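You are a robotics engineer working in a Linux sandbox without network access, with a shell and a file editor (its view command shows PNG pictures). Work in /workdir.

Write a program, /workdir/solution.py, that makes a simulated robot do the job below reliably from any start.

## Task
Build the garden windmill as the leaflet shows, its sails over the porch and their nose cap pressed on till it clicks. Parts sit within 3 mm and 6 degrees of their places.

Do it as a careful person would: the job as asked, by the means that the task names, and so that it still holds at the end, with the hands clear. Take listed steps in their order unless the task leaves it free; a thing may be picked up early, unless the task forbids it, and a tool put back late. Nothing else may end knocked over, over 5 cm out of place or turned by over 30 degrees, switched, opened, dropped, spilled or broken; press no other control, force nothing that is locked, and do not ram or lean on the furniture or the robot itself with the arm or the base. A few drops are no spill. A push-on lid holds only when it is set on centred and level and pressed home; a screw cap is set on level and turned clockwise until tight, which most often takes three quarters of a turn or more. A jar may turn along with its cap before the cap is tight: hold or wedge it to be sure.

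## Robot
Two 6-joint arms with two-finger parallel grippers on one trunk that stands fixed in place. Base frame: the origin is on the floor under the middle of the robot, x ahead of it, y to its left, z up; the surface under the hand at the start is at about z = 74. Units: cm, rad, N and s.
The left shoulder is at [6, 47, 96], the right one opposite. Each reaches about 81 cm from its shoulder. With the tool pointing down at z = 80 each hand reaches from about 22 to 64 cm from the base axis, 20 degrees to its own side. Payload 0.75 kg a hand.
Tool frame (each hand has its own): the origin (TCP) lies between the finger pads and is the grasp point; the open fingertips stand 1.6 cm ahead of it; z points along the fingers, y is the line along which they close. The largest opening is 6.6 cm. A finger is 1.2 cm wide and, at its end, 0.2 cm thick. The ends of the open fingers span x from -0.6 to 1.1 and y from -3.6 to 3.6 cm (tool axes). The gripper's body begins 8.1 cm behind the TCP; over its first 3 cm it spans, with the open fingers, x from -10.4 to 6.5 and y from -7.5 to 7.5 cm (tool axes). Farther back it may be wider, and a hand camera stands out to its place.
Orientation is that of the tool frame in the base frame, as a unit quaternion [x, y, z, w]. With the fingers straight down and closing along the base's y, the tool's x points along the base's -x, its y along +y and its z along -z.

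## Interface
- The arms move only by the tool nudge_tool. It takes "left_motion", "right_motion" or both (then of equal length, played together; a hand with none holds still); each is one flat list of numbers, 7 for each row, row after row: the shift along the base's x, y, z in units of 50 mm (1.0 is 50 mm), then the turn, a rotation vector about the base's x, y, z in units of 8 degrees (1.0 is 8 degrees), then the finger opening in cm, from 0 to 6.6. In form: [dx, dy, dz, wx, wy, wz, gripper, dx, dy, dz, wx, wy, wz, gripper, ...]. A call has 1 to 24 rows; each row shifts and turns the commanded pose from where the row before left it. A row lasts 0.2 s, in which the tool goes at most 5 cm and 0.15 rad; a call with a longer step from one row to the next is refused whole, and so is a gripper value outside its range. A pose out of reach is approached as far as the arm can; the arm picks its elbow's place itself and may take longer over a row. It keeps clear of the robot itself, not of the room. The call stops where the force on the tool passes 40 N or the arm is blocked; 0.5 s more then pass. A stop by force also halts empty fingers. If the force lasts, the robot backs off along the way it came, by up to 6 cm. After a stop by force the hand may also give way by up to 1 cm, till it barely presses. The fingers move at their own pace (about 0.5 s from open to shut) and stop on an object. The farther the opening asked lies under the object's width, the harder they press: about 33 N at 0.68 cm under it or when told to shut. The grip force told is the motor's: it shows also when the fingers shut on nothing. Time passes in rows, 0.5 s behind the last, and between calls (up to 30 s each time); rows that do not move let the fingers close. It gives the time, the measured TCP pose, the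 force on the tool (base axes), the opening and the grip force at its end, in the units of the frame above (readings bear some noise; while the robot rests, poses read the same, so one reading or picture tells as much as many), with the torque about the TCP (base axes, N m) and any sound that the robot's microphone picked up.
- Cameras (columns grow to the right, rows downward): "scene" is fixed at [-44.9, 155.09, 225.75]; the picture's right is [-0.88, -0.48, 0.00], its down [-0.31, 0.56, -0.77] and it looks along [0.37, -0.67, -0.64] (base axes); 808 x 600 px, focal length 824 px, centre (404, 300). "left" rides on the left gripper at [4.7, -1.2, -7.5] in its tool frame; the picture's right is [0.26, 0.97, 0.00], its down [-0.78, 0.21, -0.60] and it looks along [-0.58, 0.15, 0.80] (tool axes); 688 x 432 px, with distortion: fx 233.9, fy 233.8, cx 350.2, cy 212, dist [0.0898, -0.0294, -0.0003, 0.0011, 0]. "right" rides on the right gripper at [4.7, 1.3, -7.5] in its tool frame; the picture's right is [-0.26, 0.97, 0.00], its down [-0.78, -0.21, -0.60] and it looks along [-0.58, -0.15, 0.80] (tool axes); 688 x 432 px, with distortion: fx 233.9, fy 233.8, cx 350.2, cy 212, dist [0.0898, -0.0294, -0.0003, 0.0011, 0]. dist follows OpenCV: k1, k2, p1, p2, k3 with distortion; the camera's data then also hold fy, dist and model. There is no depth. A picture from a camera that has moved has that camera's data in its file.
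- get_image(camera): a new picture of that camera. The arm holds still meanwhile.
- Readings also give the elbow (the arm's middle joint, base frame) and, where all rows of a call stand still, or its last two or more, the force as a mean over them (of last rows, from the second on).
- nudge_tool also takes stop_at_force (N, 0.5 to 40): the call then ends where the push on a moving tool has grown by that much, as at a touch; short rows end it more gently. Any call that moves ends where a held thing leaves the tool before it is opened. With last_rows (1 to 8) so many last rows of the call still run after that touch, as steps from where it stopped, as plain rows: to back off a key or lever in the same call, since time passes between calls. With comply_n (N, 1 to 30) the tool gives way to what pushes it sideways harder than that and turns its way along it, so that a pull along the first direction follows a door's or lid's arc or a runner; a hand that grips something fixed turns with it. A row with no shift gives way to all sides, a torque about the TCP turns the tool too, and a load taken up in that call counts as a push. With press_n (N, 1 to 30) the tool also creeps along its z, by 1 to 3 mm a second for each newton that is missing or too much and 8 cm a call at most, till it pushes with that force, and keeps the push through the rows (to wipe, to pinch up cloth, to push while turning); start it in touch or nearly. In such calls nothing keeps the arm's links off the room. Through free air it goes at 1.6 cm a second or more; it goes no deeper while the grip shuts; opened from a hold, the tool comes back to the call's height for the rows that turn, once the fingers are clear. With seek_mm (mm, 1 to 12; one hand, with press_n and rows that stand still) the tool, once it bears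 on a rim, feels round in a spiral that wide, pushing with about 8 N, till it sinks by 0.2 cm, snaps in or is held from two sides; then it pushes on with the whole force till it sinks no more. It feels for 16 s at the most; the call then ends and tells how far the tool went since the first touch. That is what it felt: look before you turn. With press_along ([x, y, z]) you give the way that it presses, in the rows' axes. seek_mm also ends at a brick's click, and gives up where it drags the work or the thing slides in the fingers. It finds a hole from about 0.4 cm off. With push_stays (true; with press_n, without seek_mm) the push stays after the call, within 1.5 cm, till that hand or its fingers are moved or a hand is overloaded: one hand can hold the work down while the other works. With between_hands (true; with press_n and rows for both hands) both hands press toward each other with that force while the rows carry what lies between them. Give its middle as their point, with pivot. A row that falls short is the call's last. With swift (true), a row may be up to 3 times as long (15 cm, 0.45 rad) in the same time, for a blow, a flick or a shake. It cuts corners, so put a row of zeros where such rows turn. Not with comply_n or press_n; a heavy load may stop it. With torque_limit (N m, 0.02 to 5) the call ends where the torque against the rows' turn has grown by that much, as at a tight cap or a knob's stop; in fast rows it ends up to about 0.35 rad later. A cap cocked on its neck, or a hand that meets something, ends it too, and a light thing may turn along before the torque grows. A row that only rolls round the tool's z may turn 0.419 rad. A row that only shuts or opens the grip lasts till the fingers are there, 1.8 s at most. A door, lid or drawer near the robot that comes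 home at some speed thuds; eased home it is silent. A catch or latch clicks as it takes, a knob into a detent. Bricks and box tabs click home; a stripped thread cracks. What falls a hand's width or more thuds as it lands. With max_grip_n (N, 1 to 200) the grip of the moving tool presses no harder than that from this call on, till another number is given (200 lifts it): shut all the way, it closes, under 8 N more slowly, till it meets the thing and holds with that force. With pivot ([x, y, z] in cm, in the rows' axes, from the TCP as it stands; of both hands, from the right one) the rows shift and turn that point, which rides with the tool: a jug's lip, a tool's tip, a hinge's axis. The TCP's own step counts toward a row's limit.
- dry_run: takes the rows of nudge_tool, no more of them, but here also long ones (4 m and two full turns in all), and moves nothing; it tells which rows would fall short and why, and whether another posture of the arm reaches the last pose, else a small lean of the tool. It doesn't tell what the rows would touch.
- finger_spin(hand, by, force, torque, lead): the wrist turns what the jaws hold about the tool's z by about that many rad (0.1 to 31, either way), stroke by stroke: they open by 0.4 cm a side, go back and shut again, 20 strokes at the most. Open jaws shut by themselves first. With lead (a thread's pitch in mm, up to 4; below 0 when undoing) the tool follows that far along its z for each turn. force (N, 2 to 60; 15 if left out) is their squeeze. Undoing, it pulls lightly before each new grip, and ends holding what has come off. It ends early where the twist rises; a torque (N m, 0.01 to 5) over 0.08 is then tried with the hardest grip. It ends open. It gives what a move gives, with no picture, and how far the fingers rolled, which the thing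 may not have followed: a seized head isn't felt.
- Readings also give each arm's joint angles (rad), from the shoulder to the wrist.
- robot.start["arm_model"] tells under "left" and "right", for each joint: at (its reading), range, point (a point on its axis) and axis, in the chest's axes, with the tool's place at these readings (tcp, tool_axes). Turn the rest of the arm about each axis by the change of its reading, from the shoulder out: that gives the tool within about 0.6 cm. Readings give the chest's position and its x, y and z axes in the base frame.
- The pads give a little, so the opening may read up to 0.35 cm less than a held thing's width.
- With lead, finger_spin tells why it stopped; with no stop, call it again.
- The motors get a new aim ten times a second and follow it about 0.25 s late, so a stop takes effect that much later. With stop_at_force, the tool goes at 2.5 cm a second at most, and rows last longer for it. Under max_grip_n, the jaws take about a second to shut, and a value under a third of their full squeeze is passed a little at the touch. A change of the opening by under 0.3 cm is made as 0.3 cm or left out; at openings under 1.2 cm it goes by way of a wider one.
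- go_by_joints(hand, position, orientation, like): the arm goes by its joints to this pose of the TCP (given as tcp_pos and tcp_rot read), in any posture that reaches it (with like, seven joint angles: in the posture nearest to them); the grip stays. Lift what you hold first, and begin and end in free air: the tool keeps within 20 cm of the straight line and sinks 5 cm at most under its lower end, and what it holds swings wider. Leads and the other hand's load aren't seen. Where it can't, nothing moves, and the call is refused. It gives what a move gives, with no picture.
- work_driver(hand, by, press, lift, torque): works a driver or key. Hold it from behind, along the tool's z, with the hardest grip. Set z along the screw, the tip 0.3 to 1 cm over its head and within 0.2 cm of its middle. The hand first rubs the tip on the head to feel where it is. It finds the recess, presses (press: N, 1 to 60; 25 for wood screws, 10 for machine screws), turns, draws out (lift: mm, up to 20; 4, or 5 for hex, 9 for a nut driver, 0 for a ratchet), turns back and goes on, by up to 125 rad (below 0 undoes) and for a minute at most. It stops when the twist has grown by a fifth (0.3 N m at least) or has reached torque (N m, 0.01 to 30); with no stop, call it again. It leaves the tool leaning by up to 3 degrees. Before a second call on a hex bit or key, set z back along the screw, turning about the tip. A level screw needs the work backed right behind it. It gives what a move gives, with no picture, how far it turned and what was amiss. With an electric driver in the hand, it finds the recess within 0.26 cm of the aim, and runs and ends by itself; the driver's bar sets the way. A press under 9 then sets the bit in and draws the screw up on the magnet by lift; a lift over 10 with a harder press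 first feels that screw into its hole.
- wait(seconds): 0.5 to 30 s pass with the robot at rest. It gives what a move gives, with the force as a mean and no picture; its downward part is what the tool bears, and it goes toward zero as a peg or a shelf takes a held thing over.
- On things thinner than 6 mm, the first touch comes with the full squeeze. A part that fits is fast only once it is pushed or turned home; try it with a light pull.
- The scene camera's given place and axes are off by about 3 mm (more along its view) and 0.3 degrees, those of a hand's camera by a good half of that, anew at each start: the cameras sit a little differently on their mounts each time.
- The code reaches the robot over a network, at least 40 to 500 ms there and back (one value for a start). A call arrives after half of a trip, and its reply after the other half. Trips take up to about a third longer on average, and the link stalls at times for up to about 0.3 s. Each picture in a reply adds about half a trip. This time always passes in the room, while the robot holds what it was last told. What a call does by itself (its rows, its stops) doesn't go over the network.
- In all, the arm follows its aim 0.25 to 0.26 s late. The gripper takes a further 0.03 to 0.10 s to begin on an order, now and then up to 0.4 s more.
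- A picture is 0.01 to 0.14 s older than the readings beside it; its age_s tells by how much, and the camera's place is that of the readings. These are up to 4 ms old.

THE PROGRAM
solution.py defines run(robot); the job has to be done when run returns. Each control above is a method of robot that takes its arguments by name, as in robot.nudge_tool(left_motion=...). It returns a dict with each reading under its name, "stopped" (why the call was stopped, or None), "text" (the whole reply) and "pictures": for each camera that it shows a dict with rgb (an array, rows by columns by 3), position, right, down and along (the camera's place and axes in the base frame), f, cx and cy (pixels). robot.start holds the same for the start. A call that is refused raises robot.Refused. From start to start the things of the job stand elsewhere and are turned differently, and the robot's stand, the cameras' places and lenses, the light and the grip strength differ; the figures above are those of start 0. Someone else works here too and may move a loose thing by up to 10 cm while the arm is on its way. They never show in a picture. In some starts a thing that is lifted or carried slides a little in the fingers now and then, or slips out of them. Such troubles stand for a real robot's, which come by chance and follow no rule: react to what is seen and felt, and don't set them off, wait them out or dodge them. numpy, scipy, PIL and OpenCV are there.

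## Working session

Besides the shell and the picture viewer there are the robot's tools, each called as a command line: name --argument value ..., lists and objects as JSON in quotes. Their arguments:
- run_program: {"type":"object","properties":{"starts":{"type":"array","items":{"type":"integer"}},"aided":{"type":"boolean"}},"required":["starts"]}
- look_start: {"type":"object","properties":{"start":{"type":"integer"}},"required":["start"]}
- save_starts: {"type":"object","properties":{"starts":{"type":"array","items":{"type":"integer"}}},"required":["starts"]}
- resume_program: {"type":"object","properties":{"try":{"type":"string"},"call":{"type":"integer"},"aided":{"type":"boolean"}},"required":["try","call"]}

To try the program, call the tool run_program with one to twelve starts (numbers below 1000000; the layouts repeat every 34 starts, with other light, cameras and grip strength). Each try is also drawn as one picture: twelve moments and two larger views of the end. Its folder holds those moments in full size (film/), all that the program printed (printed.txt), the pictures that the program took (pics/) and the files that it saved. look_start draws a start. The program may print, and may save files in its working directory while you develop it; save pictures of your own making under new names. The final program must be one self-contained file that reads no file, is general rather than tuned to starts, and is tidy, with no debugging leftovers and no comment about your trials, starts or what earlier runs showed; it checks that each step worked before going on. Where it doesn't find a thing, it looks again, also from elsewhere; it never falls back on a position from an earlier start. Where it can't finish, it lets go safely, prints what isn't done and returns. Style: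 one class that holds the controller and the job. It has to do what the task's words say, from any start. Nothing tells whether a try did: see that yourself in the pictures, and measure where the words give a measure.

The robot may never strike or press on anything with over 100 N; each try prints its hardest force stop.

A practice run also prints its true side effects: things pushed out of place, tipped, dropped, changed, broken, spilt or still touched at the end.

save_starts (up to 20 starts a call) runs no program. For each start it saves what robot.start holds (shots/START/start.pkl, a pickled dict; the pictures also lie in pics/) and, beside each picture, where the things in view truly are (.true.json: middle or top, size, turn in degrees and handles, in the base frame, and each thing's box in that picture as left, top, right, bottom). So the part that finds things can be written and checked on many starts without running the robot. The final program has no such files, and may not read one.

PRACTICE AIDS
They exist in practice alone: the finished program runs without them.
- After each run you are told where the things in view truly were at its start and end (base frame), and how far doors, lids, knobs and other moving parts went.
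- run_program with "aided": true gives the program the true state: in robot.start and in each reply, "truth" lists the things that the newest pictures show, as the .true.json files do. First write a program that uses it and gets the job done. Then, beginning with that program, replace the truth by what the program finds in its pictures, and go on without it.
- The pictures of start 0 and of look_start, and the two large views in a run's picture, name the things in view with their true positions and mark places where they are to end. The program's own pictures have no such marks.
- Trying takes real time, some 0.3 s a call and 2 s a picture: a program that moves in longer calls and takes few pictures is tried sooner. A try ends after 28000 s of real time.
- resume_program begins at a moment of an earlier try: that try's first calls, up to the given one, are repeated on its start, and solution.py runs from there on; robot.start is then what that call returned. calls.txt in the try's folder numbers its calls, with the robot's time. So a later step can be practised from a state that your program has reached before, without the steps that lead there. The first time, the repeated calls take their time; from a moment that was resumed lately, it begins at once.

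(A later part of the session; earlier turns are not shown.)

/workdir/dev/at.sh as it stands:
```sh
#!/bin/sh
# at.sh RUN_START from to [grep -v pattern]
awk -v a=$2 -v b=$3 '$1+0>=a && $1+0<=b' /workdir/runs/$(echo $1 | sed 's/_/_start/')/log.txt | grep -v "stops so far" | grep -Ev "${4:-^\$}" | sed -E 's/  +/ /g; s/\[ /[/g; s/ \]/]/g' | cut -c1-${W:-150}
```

```bash
cd /workdir && cat src/h_job.py
```

```text
    # ------------------------------------------------------------ finding parts

    def survey(self):
        """Pictures of the whole table from both hands; after the first time, from other places."""
        views, again = [], bool(self.parts or self.failures)
        for x, y, heading, pitch in OUTLOOKS + self.random.uniform((-5, 0, -25, -8), (0, 4, 25, 0)) * again:
            for hand, side in zip(HANDS, (1, -1)):
                tools = upright(x, side * y, np.array([106, 115]), side * heading * DEG) @ spin(Y, np.pi - pitch * DEG)
                postures = solve_joints(inv(SHOULDERS[hand]) @ tools)
                room = self.clearance(hand, postures, hand_balls(WIDEST), self.obstacles())
                usable = (joint_room(postures) > 0) & (room > 2)
                if usable.any():
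                    self.travel(hand, postures[usable.argmax()])
                    views.append(self.snap(hand))
        return views

    def take_stock(self):
        """Finds the table and every thing on it, with a closer look at those that are in doubt."""
        views = self.survey()
        self.anchor_cameras(views)
        for name in SEARCH_ORDER:
            found = self.discover(views, name, self.on_table)
            if name != "leaflet" and (not found or found.merit < SURE):
                self.unsure.append(name)
        self.learn_from(views, [name for name in self.parts if name != "leaflet"])
        for name in self.parts.keys() & LOOKALIKES:
            self.face_right_way(views, name)
        self.unsure = [name for name in self.unsure if name not in self.parts or not self.search_near(name)]

    def search_near(self, name):
        """Looks for a part afresh round the place where it should be; one that was aloft may lie on other things."""
        x, y, z = place_of(self.pose_of(name))
        views = [self.snap(hand) for hand in self.go_around(np.array([x, y, max(z - 5, TABLE)]))]

        def near(points):
            return self.on_table(points) & (length(points[..., :2] - (x, y)) < 25)

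        return self.discover(views, name, near, self.aloft(name))

    def nearer_hand(self, point):
        """The hand nearer to a point, after the other one has made room."""
        hand = HANDS[int(point[Y] < 0)]
        self.park(OTHER[hand])
        return hand

    def go_around(self, point, axis=UP, distance=28):
        """Yields a hand whose camera looks at a place nearly along an axis, each time from another side."""
        hand = self.nearer_hand(point)
        postures = self.viewpoints(hand, point, distance)
        cameras = self.camera(hand, postures)
        sights = unit(place_of(cameras) - point)
        merits = np.abs(sights @ axis) * (sights[:, Z] > 0.4)
        for _ in range(min(3, len(postures))):
            best = merits.argmax()
            self.travel(hand, postures[best])
            yield hand
            turned, aside = length(cameras[:, :3, X] - cameras[best, :3, X]), length(sights - sights[best])
            merits = np.min([merits, 0.6 * turned, 0.5 + 0.7 * aside], axis=0)

    def make_out_front(self, name):
        """Looks at the ends of a nearly symmetric part till it is clear which way it faces."""
        pose, views = self.pose_of(name), []
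        for hand in self.go_around(apply(pose, [MODELS[name].middle])[0], pose[:3, Y], 15 + MODELS[name].radius):
            view = self.look(hand, **self.upset_of(name))
            if name in view.found:
                views.append(view)
                self.face_right_way(views, name)
                if not self.reversible[name]:
                    return
        self.reversible[name] = False
        if not views:
            self.unsure.append(name)

    def review(self, name):
        """Looks at a part from several sides; gives whether it is still there, and notes if it has left its seat."""
        point, eyes, score = apply(self.pose_of(name), [MODELS[name].middle])[0], [], 0
        hand, loose = self.nearer_hand(point), name in FITTINGS + ["deck"] and self.mounted(name)
        while len(eyes) < 3 and abs(score) < 2 and (posture := self.vantage(hand, point, [name], eyes)) is not None:
            self.travel(hand, posture)
            view = self.look(hand, **self.upset_of(name), **({name: (JOLT, np.eye(4))} if loose else {}))
            eyes.append(place_of(view.pose))
            score += 1 if name in view.found else -1
        self.trace("review", name, score)
        if loose and score > 0 and not self.sits(name, SEATS[name]):
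            self.parts[name].seat = None
        self.reviewed = name if score > 0 else None
        return score > 0

    def find(self, name):
        """Looks for a part where it should be, then round that place, then all over the table."""
        if name in self.parts:
            dropped = self.aloft(name) and not self.parts[name].on
            if not dropped and self.review(name):
                return
            base = self.chain(name)[-1]
            name = base if base != name and not self.review(base) else name
            self.unsure += [other for other in self.pile(name)[1:] if not self.parts[other].seat]
            if self.search_near(name):
                return
        if not self.discover(self.survey(), name, self.on_table):
            raise RuntimeError(f"the {name} is nowhere to be seen")

    # ------------------------------------------------------------ handling parts

    def holds(self, hand):
        """Whether the jaws still have their part where they took it, and not by a thinner end."""
        arm = self.arms[hand]
        return arm.load and arm.width > 0.9 * arm.gauge - 0.05

    def check_load(self, hand, **upsets):
        """Sees how the part lies in the fingers now, also through the other hand's camera if that stands by.

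        Gives the parts that were seen well. A hand's own camera sees a flat part edge on, which tells little.
        """
        arm, seen = self.arms[hand], set()
        if not self.holds(hand):
            raise RuntimeError(f"the {arm.load} has left the hand")
        self.loosen(arm.load, (0.01, 0.003, 0.01, 0.003 / arm.grip.width, 0.005, 0.001), inv(self.hold(hand)) @ PAD)
        for eye in (OTHER[hand], hand):
            if eye == hand and arm.grip.width < 0.6:
                seen |= set(self.look(eye, **upsets).found) - {arm.load}
            elif not self.arms[eye].parked:
                seen |= set(self.look(eye, **upsets, **{arm.load: (SLIP, inv(self.hold(hand)) @ PAD)}).found)
        return seen

    def base_tips(self, hand, seat):
        """Looks at the held part and its seat; gives whether the base has tipped, or may have."""
        hinged = {} if seat.hinge is None else {seat.on: (TIP, seat.hinge)}
        seen = self.check_load(hand, **hinged)
        return any(base not in seen or length(self.off_seat(base, SEATS[base])[3:5]) > 0.04 for base in hinged)

    def reach_for(self, name, hand, grip):
        """Brings the open jaws round a part, looking at it on the way."""
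        arm, upsets, lag = self.arms[hand], self.upset_of(name), np.zeros(3)
        self.travel(hand, self.posture(hand, drawn_back(self.pose_of(name) @ grip.pose, UP, STAND_OFF)))
        for base, (spread, axes) in upsets.items():
            self.loosen(base, np.multiply(spread, 0.1), axes)
        if not {self.reviewed, *self.look(hand, **upsets).found} & set(self.chain(name)):
            raise RuntimeError(f"the {name} is not where it was")
        arm.grip, self.reviewed = grip, None
        self.set_jaws(hand, grip.opening)
        self.glide(hand, drawn_back(self.pose_of(name) @ grip.pose, UP, 1.0))
        for allowed in (0.3, 0.5):
            due = self.pose_of(name) @ grip.pose
            self.edge_to(hand, self.posture(hand, shifted(due, np.clip(0.6 * lag, -0.4, 0.4))))
            lag = place_of((due - self.tool(hand)) @ PAD)
            self.look(hand)
            self.trace("at grip", untwist(inv(self.pose_of(name) @ grip.pose @ PAD) @ self.tool(hand) @ PAD))
            if length(place_of((self.pose_of(name) @ grip.pose - self.tool(hand)) @ PAD)) < allowed:
                return
        raise RuntimeError(f"the jaws did not get round the {name}")

    def relax(self, hand):
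        """Takes the strain off an arm where it stands."""
        self.arms[hand].push[:] = 0
        self.set_aim(hand, self.aims(hand, self.arms[hand].joints, 0))

    def shut(self, name, hand):
        """Shuts the jaws and checks by their opening that they have met the part."""
        arm = self.arms[hand]
        self.set_jaws(hand, 0)
        if not -0.35 < arm.width - arm.grip.width < 0.2 + 3 * abs(arm.grip.skew):
            raise RuntimeError(f"the jaws missed the {name}")
        arm.gauge = min(arm.width, arm.grip.width)

    def take(self, name, hand, grip):
        """Grips a part, which the jaws centre and square up between them."""
        arm, part = self.arms[hand], self.parts[name]
        self.reach_for(name, hand, grip)
        arm.origin, arm.tries = spot_at(part.pose), 3
        if part.seat:
            arm.origin = changed(part.seat, pose=inv(self.pose_of(part.on)) @ part.pose)
        self.shut(name, hand)
        base = part.on
        self.pass_to(name, hand)
        if base in FIXTURES + SAILS:
            self.loosen(base, (0.1, 0.1, 0.005, 0.001, 0.001, 0.015))
        if grip.skew:
            part.pose = part.pose @ spin(Z, grip.skew - np.copysign(cocking(grip, arm.width), grip.skew))
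            self.loosen(name, JOLT)
            return self.check_load(hand)
        pad = grip.pose @ PAD
        self.loosen(name, (0.03, 0.2, 0.03, 0.05, 0.01, 0.05), pad)
        motion = np.zeros((6, len(self.doubt)))
        motion[:, self.slots[name]] = adjoint(inv(pad))
        motion[:, self.slots[hand, "mount"]] = adjoint(inv(part.pose @ pad))
        self.pin(motion, untwist(inv(PAD) @ self.hold(hand) @ pad), (9, 0.04, 9, 0.005 + 0.03 / grip.width, 9, 0.008))

    def over_seat(self, hand, seat, offset):
        """The tool's pose that holds its part so far off a seat, in the axes of its entry."""
        return shifted(self.seat_pose(seat), self.entry(seat)[:3, :3] @ offset) @ inv(self.hold(hand))

    def watch(self, hand, seat):
        """Brings the other hand's camera to a new place from which it sees the held part meet its seat."""
        name, eye = self.arms[hand].load, OTHER[hand]
        posture = self.vantage(eye, place_of(self.entry(seat)), [name, seat.on or name],
                               [] if self.arms[eye].parked else [place_of(self.camera(eye))],
                               place_of(self.seat_pose(seat) - self.pose_of(name)))
        if posture is not None:
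            self.travel(eye, posture)
            seen = self.check_load(hand)
            if seat.on and not seen & set(self.pile(self.chain(seat.on)[-1])):
                self.unsure.append(seat.on)
                raise RuntimeError(f"the {seat.on} is not where it was")

    def hover(self, hand, seat, spot, trim):
        """Holds the part still at a spot off the seat, and learns by how much the aim has to be trimmed for that.

        Gives whether the base has stayed at rest.
        """
        name = self.arms[hand].load
        for _ in range(4):
            if spot[Z] > seat.rim:
                self.poise(hand, self.over_seat(hand, seat, spot + trim), 0.5 * self.entry(seat)[:3, Z])
            else:
                self.edge_to(hand, self.posture(hand, self.over_seat(hand, seat, spot + trim)))
            trim -= 0.5 * np.clip(self.off_seat(name, seat)[:3] - spot, -0.3, 0.3) * (spot[Z] > seat.rim)
            if self.base_tips(hand, seat):
                self.trace("tips", self.off_seat(name, seat))
                return False
            off = self.off_seat(name, seat)
            self.trace("hover", spot, off, trim)
            if (np.abs(off - np.r_[spot, 0, 0, 0]) < np.add(seat.play, (0.03, 0.03, 0.13, 0.02, 0.02, 0.01))).all():
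                break
        return True

    def lower(self, hand, seat, spot, trim):
        """Feels toward the seat in short steps, which press only lightly, till the part stops or its base gives way."""
        name, start, stalls, gives = self.arms[hand].load, self.entry(seat), 0, False
        off = self.off_seat(name, seat)
        while stalls < 2 and off[Z] > seat.short + 0.04 and not gives:
            aside = spot[:2] + np.clip(off[:2] - spot[:2], -0.25, 0.25) * (off[Z] < min(seat.rim, 1.2) - 0.25)
            depth = max(off[Z] - (0.25 if seat.yields else 0.35), seat.short - 0.1) - 0.15 * stalls
            self.edge_to(hand, self.posture(hand, self.over_seat(hand, seat, np.r_[aside, depth] + trim)))
            if seat.yields and self.off_seat(name, seat)[Z] < seat.rim - 0.1:
                self.allow_lean(seat)
                gives = self.base_tips(hand, seat) or place_of(inv(start) @ self.entry(seat))[Z] < -0.25
            before, off = off, self.off_seat(name, seat)
            stalls = stalls + 1 if before[Z] - off[Z] < 0.1 else 0
            self.trace("lower", off, place_of(inv(start) @ self.entry(seat)))
        if not seat.yields:
            self.check_load(hand)

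    def hold_serves(self, hand, seat):
        """Whether the hand can take its part into a seat as it lies in the fingers now."""
        arm = self.arms[hand]
        posture = self.joints_for(hand, self.over_seat(hand, seat, np.zeros(3))[None])
        room = self.clearance(hand, posture, hand_balls(arm.width), self.obstacles([arm.load]), True)
        return joint_room(posture) > -0.08 and room > -0.3

    def insert(self, hand, seat):
        """Offers the held part to its seat, each time where the opening most likely is, till it is in."""
        name, trim = self.arms[hand].load, np.zeros(3)
        height = min(self.off_seat(name, seat)[Z] + 0.3, seat.rim + 0.25)
        guesses = self.random.normal(size=(500, 2)) * self.random.choice([0.05, 0.1, 0.16], (500, 1))
        guesses[0] = 0
        weights = np.ones(len(guesses))
        for attempt in range(14):
            if seat.on and attempt in (2, 6, 10):
                if height > seat.rim:
                    self.glide(hand, self.over_seat(hand, seat, np.r_[0.25 * seat.start[:2], seat.rim + 1]))
                self.watch(hand, seat)
            if seat is not self.arms[hand].origin and not self.hold_serves(hand, seat):
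                raise RuntimeError(f"the {name} has slid too far in the fingers")
            chances = fits_in(guesses[:, None] - guesses, 0.03) @ weights
            spot = np.r_[guesses[chances.argmax() if attempt > 2 else 0], height]
            clear = self.hover(hand, seat, spot, trim)
            if clear:
                self.lower(hand, seat, spot, trim)
            off = self.off_seat(name, seat)
            if off[Z] < seat.enough:
                return
            weights *= 1 - 0.8 * fits_in(guesses - off[:2], 0.02)
            height = min(off[Z] + 0.4, seat.rim + (0.25 if clear else 1))
            self.settle()
            self.edge_to(hand, self.posture(hand, self.over_seat(hand, seat, np.r_[off[:2], height] + trim)), True)
< truncated lines 278-324 >
....

        If it slides in the jaws before it clicks, the fingertips push it the rest of the way.
        """
        other, plan = OTHER[hand], self.backing(self.pose_of("roof"), self.obstacles())[HANDS.index(hand)]
        if not plan:
            raise RuntimeError("no hand can hold the cap")
        self.reach_for("roof", other, plan.grip)
        self.shut("roof", other)
        self.squeeze(hand, 0.5)
        if not self.snapped:
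            self.point_at_nose(hand)
            self.squeeze(hand, 1.0)
        self.let_go(other, UP)

    def let_go(self, hand, out):
        """Opens the jaws and draws them back, as nearly by this direction as the arm's reach allows."""
        arm = self.arms[hand]
        if arm.load:
            self.pass_to(arm.load, None)
        self.relax(hand)
        self.set_jaws(hand, arm.grip.opening)
        arm.grip, tool = None, self.tool(hand)
        self.back_off(hand, [drawn_back(tool, way, share * STAND_OFF) for share in (1, 0.5) for way in (out, UP)])
        self.open_wide(hand)

    def confirm(self, hand, name, seat):
        """Sees whether a part that has been let go sits in its seat."""
        self.settle()
        spread = np.add(seat.play, (0.07, 0.07, 0.12, 0.02, 0.02, 0.02))
        self.enter(name, self.seat_pose(seat), spread, seat.on, seat.lead)
        seen = [other for eye in (hand, OTHER[hand]) if not self.arms[eye].parked
                for other in self.look(eye, **{name: (JOLT, seat.lead)} if eye == hand else {}).found]
        self.trace("left", name, name in seen, self.off_seat(name, seat))
        if seat.hinge is not None and seat.on not in seen:
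            self.unsure.insert(0, seat.on)
        if not (name in seen and self.sits(name, seat) or self.review(name) and self.sits(name, seat)):
            raise RuntimeError(f"the {name} does not sit right")
        self.parts[name].seat = seat if seat.on else None

    def sits(self, name, seat):
        """Whether a part lies in its seat. A railing must not lean in its slot; the sails share the shaft's play."""
        off, slack = self.off_seat(name, seat), 2 if name in SAILS else 1
        if seat is SEATS["nose"]:
            return self.snapped
        if seat.hinge is not None and abs(off[Y] - off[3] * MODELS[name].high[Z]) > 0.18:
            return False
        turn = off[3:5] if name == "finial" else off[3:]
        return not seat.on or length(off[:3] * (0.5, 0.5, 1)) < 0.25 * slack and length(turn) < 5 * DEG * slack

    def deliver(self, hand, seat):
        """Takes the held part into a seat and leaves it there."""
        name = self.arms[hand].load
        if not self.entered(name, seat):
            out = self.entry(SEATS[name])[:3, Z] if self.entered(name, SEATS[name]) else UP
            lifts = max(LIFT, self.arms[hand].origin.rim + 2.7), LIFT, LIFT / 2
            self.back_off(hand, [shifted(self.tool(hand), lift * out) for lift in lifts], 0.7)
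            self.park(OTHER[hand])
            self.check_load(hand)
            self.trace("held", self.arms[hand].width, untwist(inv(PAD) @ self.hold(hand) @ self.arms[hand].grip.pose @ PAD))
            self.travel(hand, self.posture(hand, self.over_seat(hand, seat, seat.start)), 2.5)
            if not {name, seat.on or name} <= self.check_load(hand) or seat.on == "shaft":
                self.watch(hand, seat)
            self.glide(hand, self.over_seat(hand, seat, np.r_[0.25 * seat.start[:2], seat.rim + 1]))
        self.insert(hand, seat)
        self.arms[hand].tries = 0
        if seat is SEATS["nose"] and not self.snapped:
            self.press_home(hand)
        self.let_go(hand, self.entry(seat)[:3, Z])
        self.confirm(hand, name, seat)

    def carry(self, name, stations):
        """Takes a part on the first leg of a way through these stations; gives whether there is such a way."""
        for skew in np.array([0] if stations[0].seats[0].on else [0, 12, -12, 22, -22, 32, -32]) * DEG:
            plan = self.choose(self.source(name, skew), *stations)
            if plan:
                grip, seat = plan.grip, stations[0].seats[plan.end]
                self.trace("plan", name, "to", seat.on, "skew", skew, plan.hand, plan.cost, grip.width, grip.pose[Z, X])
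                if skew:
                    grip = Bag(pose=spin(Z, skew) @ grip.pose, width=grip.width, skew=skew, opening=WIDEST)
                self.park(OTHER[plan.hand])
                if not self.entered(name, seat):
                    self.relabel(name, MODELS[name].likes[plan.start])
                self.unsure.append(name)
                self.take(name, plan.hand, grip)
                self.deliver(plan.hand, seat)
                self.unsure.remove(name)
                return True
        return False

    def set_aside(self, name, way):
        """Takes a part, and first what lies on it, off the foot's way; best to where it is within easy reach later."""
        for top in self.pile(name)[::-1]:
            goal, spots = self.prospect(top, way[-1], 0.5), self.free_spots(top, way)
            spots.obstacles += goal.mill
            if not (self.carry(top, [spots, goal]) or self.carry(top, [spots, spots, goal])
                    or self.carry(top, [self.free_spots(top, way)])):
                raise RuntimeError(f"no hand can take the {top} away")

    def turn_over(self, name):
        """Tips sails that lie face down onto their back, or takes them to a place where a hand can do that."""
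        edge = self.free_spots(name, rest=ON_EDGE)
        relays = [] if self.choose(self.source(name), edge) else [self.free_spots(name, rest=TOPPLED[name][0])]
        if not self.carry(name, relays + [edge]):
            raise RuntimeError(f"no hand can turn the {name} over")
        self.unsure.append(name)

    def advance(self, name):
        """Takes a part to its seat or, where no grip allows that, to a place from which one does."""
        for top in self.pile(name)[1:]:
            if not self.parts[top].seat:
                self.set_aside(top, [self.pose_of("foot")])
        if name in SAILS and self.pose_of(name)[Z, Z] < -0.5:
            return self.turn_over(name)
        if name == "nose":  # it pushes the sails home before it
            self.settle()
        goal = self.goal(name, [SEATS[name]])
        for side, plan in enumerate(self.backing(self.pose_of("roof"), self.obstacles()) if name == "nose" else ()):
            goal.table[side] += plan.cost if plan else np.inf
        if not any(self.carry(name, [self.free_spots(name) for _ in range(relays)] + [goal]) for relays in range(3)):
            self.unsure += [SEATS[name].on, name]
            raise RuntimeError(f"no hand can take the {name} to its place")
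        if not self.steps_left():
            self.shaken = STEPS
        elif name in RAILINGS and all(map(self.mounted, RAILINGS)):  # one may have jumped when the deck rocked
            self.shaken = self.shaken or RAILINGS

    def slide_foot(self, there):
        """Drags the foot by its peg toward a stance, as far as one grip allows. It is too heavy to lift."""
        way = drag_way(stance_of(self.pose_of("foot")), there)
        station = self.station("foot", standing(way))
        while True:
            counts = np.isfinite(station.table).cumprod(1).sum(1)
            costs = np.where(np.isfinite(station.table), station.table, 0).max(1) - counts
            side, number = divmod(costs.argmin(), costs.shape[1])
            if counts[side, number] < 2:
                raise RuntimeError("no hand can slide the foot")
            if all(self.has_room(station, side, k, number) for k in range(counts[side, number])):
                break
        hand, grip = HANDS[side], station.thing.grips[number]
        self.park(OTHER[hand])
        self.unsure.append("foot")
        self.reach_for("foot", hand, grip)
        self.shut("foot", hand)
        self.trace("slide", way[0], there, counts[side, number], hand, grip.pose[Z, X])
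        for step, tool in zip(np.diff(way, axis=0), station.tools[1:counts[side, number], number]):
            self.arms[hand].push[[0, 1, 5]] = DRAG * unit(step * SCRAPE) * SCRAPE
            held = inv(self.tool(hand)) @ self.pose_of("foot")
            self.glide(hand, tool, 1.2)
            self.relax(hand)
            self.enter("foot", standing(stance_of(self.tool(hand) @ held)), np.multiply(NUDGE, 0.4))
            if "foot" not in self.look(hand, **self.upset_of("foot")).found:
                raise RuntimeError("the foot has not followed the hand")
            slip = untwist(inv(self.pose_of("foot") @ grip.pose @ PAD) @ self.tool(hand) @ PAD)
            self.trace("slid", step, step[:2] @ tool[:2, :2], stance_of(self.pose_of("foot")), slip, self.arms[hand].width)
            if length(slip * (1, 1, 1, 3, 3, 3)) > 0.65:
                break
        self.let_go(hand, UP)
        self.unsure.remove("foot")

    def true_up(self):
        """Moves the cap back over the foot's middle, from where the pushing has left it in the play of the joints."""
        plans = self.backing(self.pose_of("roof"), self.obstacles())
        plan = min(filter(None, plans), key=lambda plan: plan.cost, default=None)
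        if not plan:
            return
        hand, eye = plan.hand, OTHER[plan.hand]
        self.park(eye)
        self.reach_for("roof", hand, plan.grip)
        self.shut("roof", hand)
        posture = self.vantage(eye, place_of(self.pose_of("small")), ["foot", "floor", "red"])
        if posture is not None:
            self.travel(eye, posture)
        for _ in range(4):
            self.settle()
            seen = {name for side in HANDS for name in self.look(side).found}
            foot = self.pose_of("foot")
            cap, hub = inv(foot) @ self.pose_of("floor"), place_of(inv(self.pose_of("floor")) @ self.pose_of("red"))
            lean = upright(*place_of(cap)[:2], 0, yaw_of(cap) + np.clip(-hub[X] / hub[Y], -0.7 * DEG, 0.7 * DEG))
            self.trace("lean", place_of(cap), hub, yaw_of(cap) / DEG)
            if length(apply(lean, [0 * hub, hub]) - [0 * hub, hub]).max() < 0.1 or not seen & {"floor", *SAILS}:
                break
            self.edge_to(hand, self.posture(hand, foot @ inv(foot @ lean) @ self.tool(hand)), True)
        self.let_go(hand, UP)

    def place_foot(self):
        """Slides the foot to where the hands can reach all seats, after clearing its way."""
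        for slack in (1.2, 1.2, 0.6, 0.3):
            site = self.site()
            self.trace("site", stance_of(self.pose_of("foot")), site.legs, site.blockers, site.cost)
            if not site.legs:
                break
            for name in sorted(site.blockers, key=lambda name: len(self.pile(name))):
                self.set_aside(name, site.way[::3])
            for leg in np.repeat(site.legs, 10, axis=0):
                if length(stance_change(stance_of(self.pose_of("foot")), leg) * SCRAPE) > slack:
                    self.slide_foot(leg)
        self.sited = True

    # ------------------------------------------------------------ the whole job

    def free_hands(self):
        """Puts back what the hands hold and takes them away from whatever they touch."""
        for hand, arm in sorted(self.arms.items(), key=lambda item: bool(item[1].load)):
            if self.holds(hand) and arm.tries:
                arm.tries -= 1
                self.deliver(hand, arm.origin)
            elif arm.grip:
                self.let_go(hand, -self.tool(hand)[:3, Z])

    def inspect(self, names):
        """Looks these parts of the mill over from both sides, and marks each for a closer look that isn't seen well."""
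        names, fits, self.shaken = [name for name in names if self.mounted(name) and name != "shaft"], [], []
        for hand in HANDS:
            self.park(OTHER[hand])
            posture = self.vantage(hand, place_of(self.seat_pose(SEATS["deck"])), set(names) & set(FITTINGS))
            if posture is not None:
                self.travel(hand, posture)
                fits += [(name, fit) for name, fit in self.look(hand).fits.items() if fit]
        seen = {name for name, fit in fits if fit.found}
        seen -= {name for name, fit in fits if name in RAILINGS and len(fit.weights) > 50 and fit.quality < 0.33}
        self.trace("unseen", [name for name in names if name not in seen])
        self.unsure += [name for name in names if name not in seen]

    def steps_left(self):
        """What is still to be mounted, in the leaflet's order; the railings farthest from the rack come first."""
        left = [name for name in STEPS if not self.mounted(name)]
        if left and left[0] in RAILINGS:
            rack = place_of(self.pose_of("rack"))
            left.sort(key=lambda name: -length(place_of(self.seat_pose(SEATS[name])) - rack) if name in RAILINGS else 0)
        return left

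    def build(self):
        """Works through the steps; after trouble it frees the hands, finds the parts again and goes on."""
        step = "survey"
        while self.failures.count(step) < PATIENCE:
            try:
                self.free_hands()
                if self.table is None:
                    self.take_stock()
                elif self.unsure:
                    self.find(self.unsure[0])
                    self.unsure.pop(0)
                elif any(self.reversible.values()):
                    self.make_out_front(max(self.reversible, key=self.reversible.get))
                elif not self.sited:
                    step = "foot"
                    self.place_foot()
                elif self.shaken:
                    self.inspect(self.shaken)
                elif self.snapped and not self.mounted("nose"):
                    self.seat("nose", SEATS["nose"])
                elif self.snapped and not self.trued:
                    self.trued = True
                    self.true_up()
                elif self.steps_left():
                    step = self.steps_left()[0]
                    self.advance(step)
                else:
                    break
            except Exception as trouble:
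                print(f"Trouble with the {step}: {trouble}.")
                self.failures.append(step)
        self.leave()

    def leave(self):
        """Lets go, takes the hands clear and tells how far the job has got."""
        for _ in range(6):
            try:
                self.free_hands()
                for hand in HANDS:
                    self.park(hand)
                break
            except Exception as trouble:
                print(f"Trouble in taking the hands clear: {trouble}.")
        left = [name for name in STEPS if not self.mounted(name) or name in self.unsure]
        if left:
            print(f"Not done, or not seen in place: {', '.join(left)}.")
        else:
            print("The windmill is built and its nose cap has clicked.")


def run(robot):
    Windmill(robot).build()
```

```bash
cd /workdir; sed -n 276,326p src/h_job.py; W=220 dev/at.sh 058_231 180 345 | head -150
```

```text
            self.settle()
            self.edge_to(hand, self.posture(hand, self.over_seat(hand, seat, np.r_[off[:2], height] + trim)), True)
        self.mistrust_arms()
        self.unsure.append(seat.on or name)
        raise RuntimeError(f"the {name} does not go in")

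    def squeeze(self, hand, give):
        """Pushes the hands together along the shaft, ever harder, till the nose clicks or they have gone `give`."""
        other, along = OTHER[hand], -self.entry(SEATS["nose"])[:3, Z]
        homes, trims = {side: self.tool(side) for side in HANDS}, dict.fromkeys(HANDS, 0)
        force, felt, rise = 0.0, 0.0, 2.0
        for turn in range(60):
            gone = {side: place_of(self.tool(side) - homes[side]) for side in HANDS}
            sunk = (gone[hand] - gone[other]) @ along
            self.trace("press", force, sunk, gone[hand] @ self.pose_of("roof")[:3, :3], gone[other] @ self.pose_of("roof")[:3, :3], felt)
            if self.snapped or turn > 35 or felt > 34 or sunk > give:
                rise = -6.0
            if rise < 0 and force == 0:
                break
            steady = max(length(gone[other]), length(gone[hand] - sunk * along)) < 0.3
            force, aims = max(0.0, force + rise * (steady or rise < 0)), {}
            for side, sign in ((hand, 1), (other, -1)):
                self.arms[side].push[:3] = sign * force * along
                due = self.posture(side, shifted(homes[side], along * sunk * (sign > 0)))
                miss = due - self.arms[side].joints
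                trims[side] += 0.5 * (miss - np.clip(miss, -0.002, 0.002))
                aims[side] = [self.aims(side, due, 0) + trims[side]]
            reply = self.drive(**aims)
            felt = max(length(reply[f"{side}_wrist_force"]) for side in HANDS)

    def point_at_nose(self, hand):
        """Leaves the nose on its pin and brings the shut fingertips up to its dome."""
        arm, seat = self.arms[hand], SEATS["nose"]
        grip, out = arm.grip, self.entry(seat)[:3, Z]
        self.let_go(hand, out)
        self.seat("nose", changed(seat, pose=seat.pose @ move(z=0.15), play=(0.05, 0.05, 0.1, 0.04, 0.04, 0.02)))
        self.allow_lean(seat)
        self.look(hand)
        arm.grip = grip
        self.set_jaws(hand, 0)
        tool = self.tool(hand)
        tips = tool @ PAD @ move(np.clip(-3 * out @ tool[:3, X], -0.45, 0.45), 0, 0.3)
        tool = shifted(tool, place_of(self.pose_of("nose") @ move(z=MODELS["nose"].high[Z]) - tips))
        self.glide(hand, shifted(tool, 0.7 * out))
        self.edge_to(hand, self.posture(hand, tool))
        self.trace("dome", untwist(inv(tool) @ self.tool(hand)), self.off_seat("nose", seat))

    def press_home(self, hand):
        """Presses the nose on till it clicks, while the other hand holds the cap against it.

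        If it slides in the jaws before it clicks, the fingertips push it the rest of the way.
183 look right foo:44 flo:51 blo:73 fin:65 nos:73 por:82
183 left porch True [0.03 0.04 0.04 -0. 0. -0.]
183 ===== deck cpu 56
183 plan deck to foot skew 0.00 left 0.28 3.00 0.34
187 look left rac:38 rai2:51 rai1:62 rai3:54 rai4:52 foo:65 dec:55
191 look left dec:56 rac:29
191 at grip [0.12 -0.05 -0.09 0. -0. 0.]
194 look left rac:45 rai2:51 rai1:63 dec:57
194 held 2.96 [-0.18 -0.01 0.04 -0. -0. -0.]
195 NOTE stopped in row 6 (left hand): the held thing left the tool; the commanded pose is now the measured one
195 TROUBLE Trouble with the deck: the move was cut short (stopped in row 6 (left hand): the held thing left the tool; the commanded pose is now the measured one). ['advance', '<genexpr>', 'carry', 'deliver', 'travel', '
206 cand white [57.52 19.51 74.] 43.81 0.24 0.59 1.00
206 cand white [57.53 19.5 74.] 44.93 0.24 0.59 1.00
206 cand white [57.45 19.51 74.] 46.69 0.23 0.59 1.00
206 cand white [57.61 19.41 74.] 117.14 0.18 0.43 1.00
206 cand white [57.37 19.63 73.97] 132.75 0.16544436 0.55 1.00
206 cand white [57.36 19.63 74.01] 132.73 0.16713893 0.55 1.00
206 cand white [57.49 19.53 74.16] 42.60 0.19666886 0.56 1.00
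206 cand white [57.35 19.63 74.] 87.71 0.14112835 0.56 1.00
206 cand white [57.37 19.38 74.04] 132.44 0.18901229 0.56 1.00
206 cand white [57.38 19.39 74.05] 132.54 0.19141883 0.56 1.00
206 cand white [57.36 19.63 74.] 132.71 0.16489814 0.55 1.00
206 cand white [57.36 19.64 73.98] 132.73 0.16414334 0.55 1.00
206 cand white [57.5 19.52 74.15] 132.70 0.20509414 0.57 1.00
206 cand white [57.36 19.63 73.98] 132.74 0.1661116 0.54 1.00
206 cand white [57.5 19.53 74.13] 132.62 0.20309079 0.56 1.00
206 cand white [57.37 19.39 74.06] 132.48 0.19157481 0.56 1.00
206 cand white [57.5 19.53 74.14] 132.60 0.20402186 0.57 1.00
206 cand white [57.37 19.39 74.06] 87.48 0.12619893 0.55 1.00
206 cand white [57.37 19.65 73.96] 132.73 0.16172795 0.55 1.00
206 cand white [57.37 19.39 74.05] 132.49 0.19136596 0.56 1.00
206 cand white [57.36 19.64 73.97] 42.77 0.1646875 0.54 1.00
206 cand white [57.37 19.38 74.04] 42.46 0.16118187 0.55 1.00
206 cand white [57.5 19.53 74.15] 42.57 0.1962012 0.56 1.00
206 cand white [57.36 19.63 74.] 42.69 0.16654177 0.55 1.00
206 cand white [57.5 19.53 74.15] 42.61 0.19661355 0.56 1.00
206 cand white [57.36 19.64 73.97] 42.70 0.16494624 0.55 1.00
206 cand white [57.35 19.62 74.01] 87.72 0.14162968 0.56 1.00
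206 cand white [57.49 19.52 74.16] 87.60 0.16975416 0.57 1.00
206 cand white [57.49 19.52 74.16] 87.65 0.16897221 0.57 1.00
206 cand white [57.35 19.62 74.01] 87.69 0.14087395 0.56 1.00
206 cand white [57.37 19.39 74.06] 87.47 0.124429785 0.55 1.00
206 cand white [57.37 19.39 74.07] 87.49 0.12755388 0.55 1.00
206 cand white [57.5 19.53 74.15] 132.59 0.20455647 0.57 1.00
206 cand white [57.5 19.53 74.14] 132.65 0.20445652 0.57 1.00
206 cand white [57.5 19.53 74.15] 132.63 0.20499404 0.57 1.00
206 cand white [57.36 19.63 73.99] 132.74 0.16570823 0.55 1.00
206 cand white [57.37 19.39 74.06] 132.47 0.19245155 0.57 1.00
206 cand white [57.36 19.63 74.] 132.76 0.16680367 0.55 1.00
206 cand white [57.47 19.51 74.2] 87.63 0.17342494 0.57 1.00
206 cand white [57.37 19.39 74.06] 87.49 0.12563665 0.55 1.00
206 cand white [57.5 19.53 74.15] 87.66 0.16775222 0.57 1.00
206 cand white [57.35 19.63 74.] 87.74 0.140972 0.56 1.00
206 cand white [57.37 19.39 74.06] 87.50 0.12660007 0.55 1.00
206 cand white [57.5 19.53 74.15] 87.59 0.16850261 0.57 1.00
206 facing deck [932.08 0.]
206 ===== deck cpu 67
206 plan deck to foot skew 0.00 left 0.40 3.00 0.34
209 look left rac:45 rai1:65 rai2:49 rai3:27 foo:79 dec:56
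213 look left dec:57 rac:31
213 at grip [0.08 -0.09 0.01 0. 0. 0.]
216 look left rac:45 rai2:54 rai1:64 dec:56
216 held 2.96 [-0.1 0.01 -0.02 -0. -0. 0.]
218 look left rac:58 rai1:50 rai3:52 rai5:78 flo:63 rai6:62 rai4:41 fin:68 rai2:38 blo:80 dec:54
221 look right foo:32 rac:50 por:49 dec:57
222 look left rac:60 rai1:51 rai3:50 rai5:79 flo:62 rai6:60 rai4:40 fin:69 rai2:36 blo:75 dec:54
226 upset deck 0.30 [0.07 0.04 -0.32 0.01 0. 0.01] 104.28
226 look right foo:31 por:46 rai2:62 dec:58
227 upset deck 0.30 [-0.11 -0.02 0.05 -0.01 -0.02 0.] 80.44
227 look left rai3:52 rac:59 rai5:72 flo:64 rai1:48 fin:72 rai6:46 dec:54
227 hover [0. 0. 1.65] [0.07 0.09 1.25 0. -0.01 0.01] [-0.02 0. 0.04]
230 look right foo:31 por:52 rai2:65 dec:56
231 look left rai3:47 rac:61 rai5:65 rai1:42 flo:59 fin:70 rai6:31 rai2:21 rai4:47 dec:54
231 hover [0. 0. 1.65] [0.13 0.1 1.53 0.01 0. 0.] [-0.05 0. 0.03]
234 look right foo:32 por:52 rai2:61 dec:58
235 look left rai3:49 rac:61 rai5:71 flo:62 rai1:39 fin:69 rai6:40 rai2:16 rai4:22 dec:53
235 hover [0. 0. 1.65] [-0. 0.12 1.43 0.01 0. 0.] [-0.03 -0.02 0.1]
238 look right foo:32 por:53 rai2:62 dec:58
239 look left rac:56 rai3:49 rai5:72 rai1:37 flo:59 fin:69 rai6:43 rai2:27 rai4:44 dec:53
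239 hover [0. 0. 1.65] [0.06 0.08 1.67 0. 0. 0.] [-0.04 -0.03 0.07]
240 lower [-0.01 0.05 1.23 0. 0. 0.] [0. 0. 0.]
241 lower [-0.03 -0.03 0.88 0. 0. 0.] [0. 0. 0.]
242 lower [-0.03 -0.03 0.52 0. -0. -0.] [0. 0. 0.]
243 lower [-0.04 -0.06 0.17 0. -0. -0.] [0. 0. 0.]
244 lower [-0.02 -0.06 0.04 -0. -0. 0.] [0. 0. 0.]
245 lower [-0.01 -0.08 0.04 -0. -0. 0.] [0. 0. 0.]
246 lower [-0.01 -0.09 0.04 -0. -0. 0.] [0. 0. 0.]
247 look right foo:29 rac:28 por:49 rai1:65 rai8:39 rai6:36 rai4:38 rai2:68 dec:58
248 look left rai5:66 rac:54 rai3:48 flo:63 fin:68 rai6:47 dec:54
253 look left rac:55 rai3:50 rai5:71 flo:67 rai1:38 rai6:71 rai4:47 rai2:29 fin:66 blo:76 dec:58
254 look right foo:29 dec:56 rac:28 por:46 rai1:75 rai8:37 rai6:35 rai4:41 rai2:67
254 left deck True [-0.02 -0.03 0.06 0. -0. 0.]
254 ===== railing 1 cpu 72
254 plan railing 1 to deck skew 0.00 left 1.96 5.40 0.50
257 look left dec:48 foo:47 sma:83 rac:52 rai2:48 rai1:48 rai7:54 rai5:61 rai3:53 rai8:52 rai6:50 rai4:18
261 look left rac:47 foo:47 dec:58 rai7:54 rai5:48 rai3:53 rai1:59 rai2:66 rai8:57 rai6:47
261 at grip [0.06 -0.02 0.04 0. -0.01 -0.]
264 look left dec:55 rac:58 foo:46 rai7:55 rai5:60 rai3:60 rai2:76 rai8:51 sma:84 rai1:62
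264 held 5.28 [-0.06 -0. -0.05 -0. 0.03 0.]
266 NOTE heard: thud
266 NOTE stopped in row 6 (left hand): the held thing left the tool; the commanded pose is now the measured one
266 TROUBLE Trouble with the railing 1: the move was cut short (stopped in row 6 (left hand): the held thing left the tool; the commanded pose is now the measured one). ['advance', '<genexpr>', 'carry', 'deliver', 'trave
279 cand white [36.99 -12.1 74.] -66.58 0.18 0.31 1.00
279 cand white [37.54 -12.07 74.] -132.56 0.13 0.17 1.00
279 cand white [36.99 -12.03 74.] -71.83 0.19 0.35 1.00
279 cand white [36.69 -13.88 74.] -120.81 0.08 0.16 1.00
279 cand white [26.94 2.72 74.] -66.40 0.04 0.00 1.00
279 cand white [25.04 12.01 74.] 96.38 0.02 0.13 1.00
279 cand white [27.19 -5.04 74.] 50.73 0.02 0.00 1.00
279 cand white [37.16 -12.08 74.] -66.08 0.17 0.29 1.00
279 cand white [28.06 0.82 82.52] -105.38 0.05522846 0.08 0.78
279 cand white [28.65 1.22 82.59] -96.04 0.024805563 0.07 0.76
282 look left dec:63 foo:45 rac:54 rai5:53 rai3:50 rai7:52 flo:54 rai4:42 fin:58 cre:54
285 look right flo:44 foo:35 dec:59 rac:29 rai1:8 por:50 rai8:38 rai6:33 rai4:22
285 unseen []
285 ===== railing 1 cpu 77
285 plan railing 1 to deck skew 0.00 right 0.19 0.50 0.17
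288 look right dec:41 foo:38 flo:55 blo:68 fin:56 nos:74 rai1:14
288 TROUBLE Trouble with the railing 1: the railing 1 is not where it was. ['advance', '<genexpr>', 'carry', 'take', 'reach_for']
290 upset railing 1 0.30 [0.04 -0.49 -0.01 0. 0. 0.] 6.25
290 look right dec:54 foo:29 flo:54 blo:62 rai1:29
292 look right foo:19 dec:57 flo:53 por:13 blo:70 rai1:11
295 look right dec:58 foo:26 cre:78 rac:26 flo:61 por:6 rai7:54 fin:61 rai5:39 rai3:48 rai6:48 rai8:70 rai4:47 rai2:38 rai1:14
295 review railing 1 -1
302 cand white [37.69 -11.45 74.] -89.22 0.19 0.45 1.00
302 cand white [37.75 -11.41 74.] -91.81 0.19 0.45 1.00
302 cand white [37.19 -10.09 74.] -77.65 0.15 0.46 1.00
302 cand white [26.04 -32.71 74.] 50.10 0.08 0.08 1.00
302 cand white [26.17 -5.83 74.] 101.83 0.07 0.15 1.00
302 cand white [25.86 -30.99 74.] 49.02 0.06 0.09 1.00
302 cand white [24.04 -9.77 74.] 96.66 0.03 0.06 1.00
302 ===== railing 1 cpu 79
302 plan railing 1 to deck skew 0.00 right 0.50 0.50 0.34
305 upset railing 1 1 [-0.76 -0.25 0. -0. -0. -0.] 12.13
305 look right dec:41 foo:43 flo:47 rai1:79
309 look right dec:35 flo:42 rai1:5
309 at grip [0.14 0.05 -0.09 0. 0.01 -0.]
310 TROUBLE Trouble with the railing 1: the jaws missed the railing 1. ['advance', '<genexpr>', 'carry', 'take', 'shut']
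316 look right dec:56 foo:41 cre:65 flo:57 blo:77 fin:61 nos:70 rai1:6
318 upset railing 1 0.30 [-0.2 -0.47 0. 0. 0. -0.] 5.46
318 look right dec:52 foo:45 flo:57 blo:67 cre:59 fin:55 nos:74 rai1:30
320 look right dec:55 foo:27 flo:57 blo:72 rai1:9
320 review railing 1 -1
328 cand white [37.78 -11.36 74.] -92.98 0.18 0.52 1.00
328 cand white [37.92 -11.37 74.] -97.13 0.18 0.41 1.00
328 cand white [25.23 -0.25 74.] 95.35 0.06 0.29 1.00
328 ===== railing 1 cpu 81
328 plan railing 1 to deck skew 0.00 right 0.22 0.50 0.17
330 upset railing 1 1 [-0.52 0.22 -0.01 -0. 0. -0.] 5.30
330 look right dec:44 flo:54 blo:70 nos:75 fin:69 rai1:39
```

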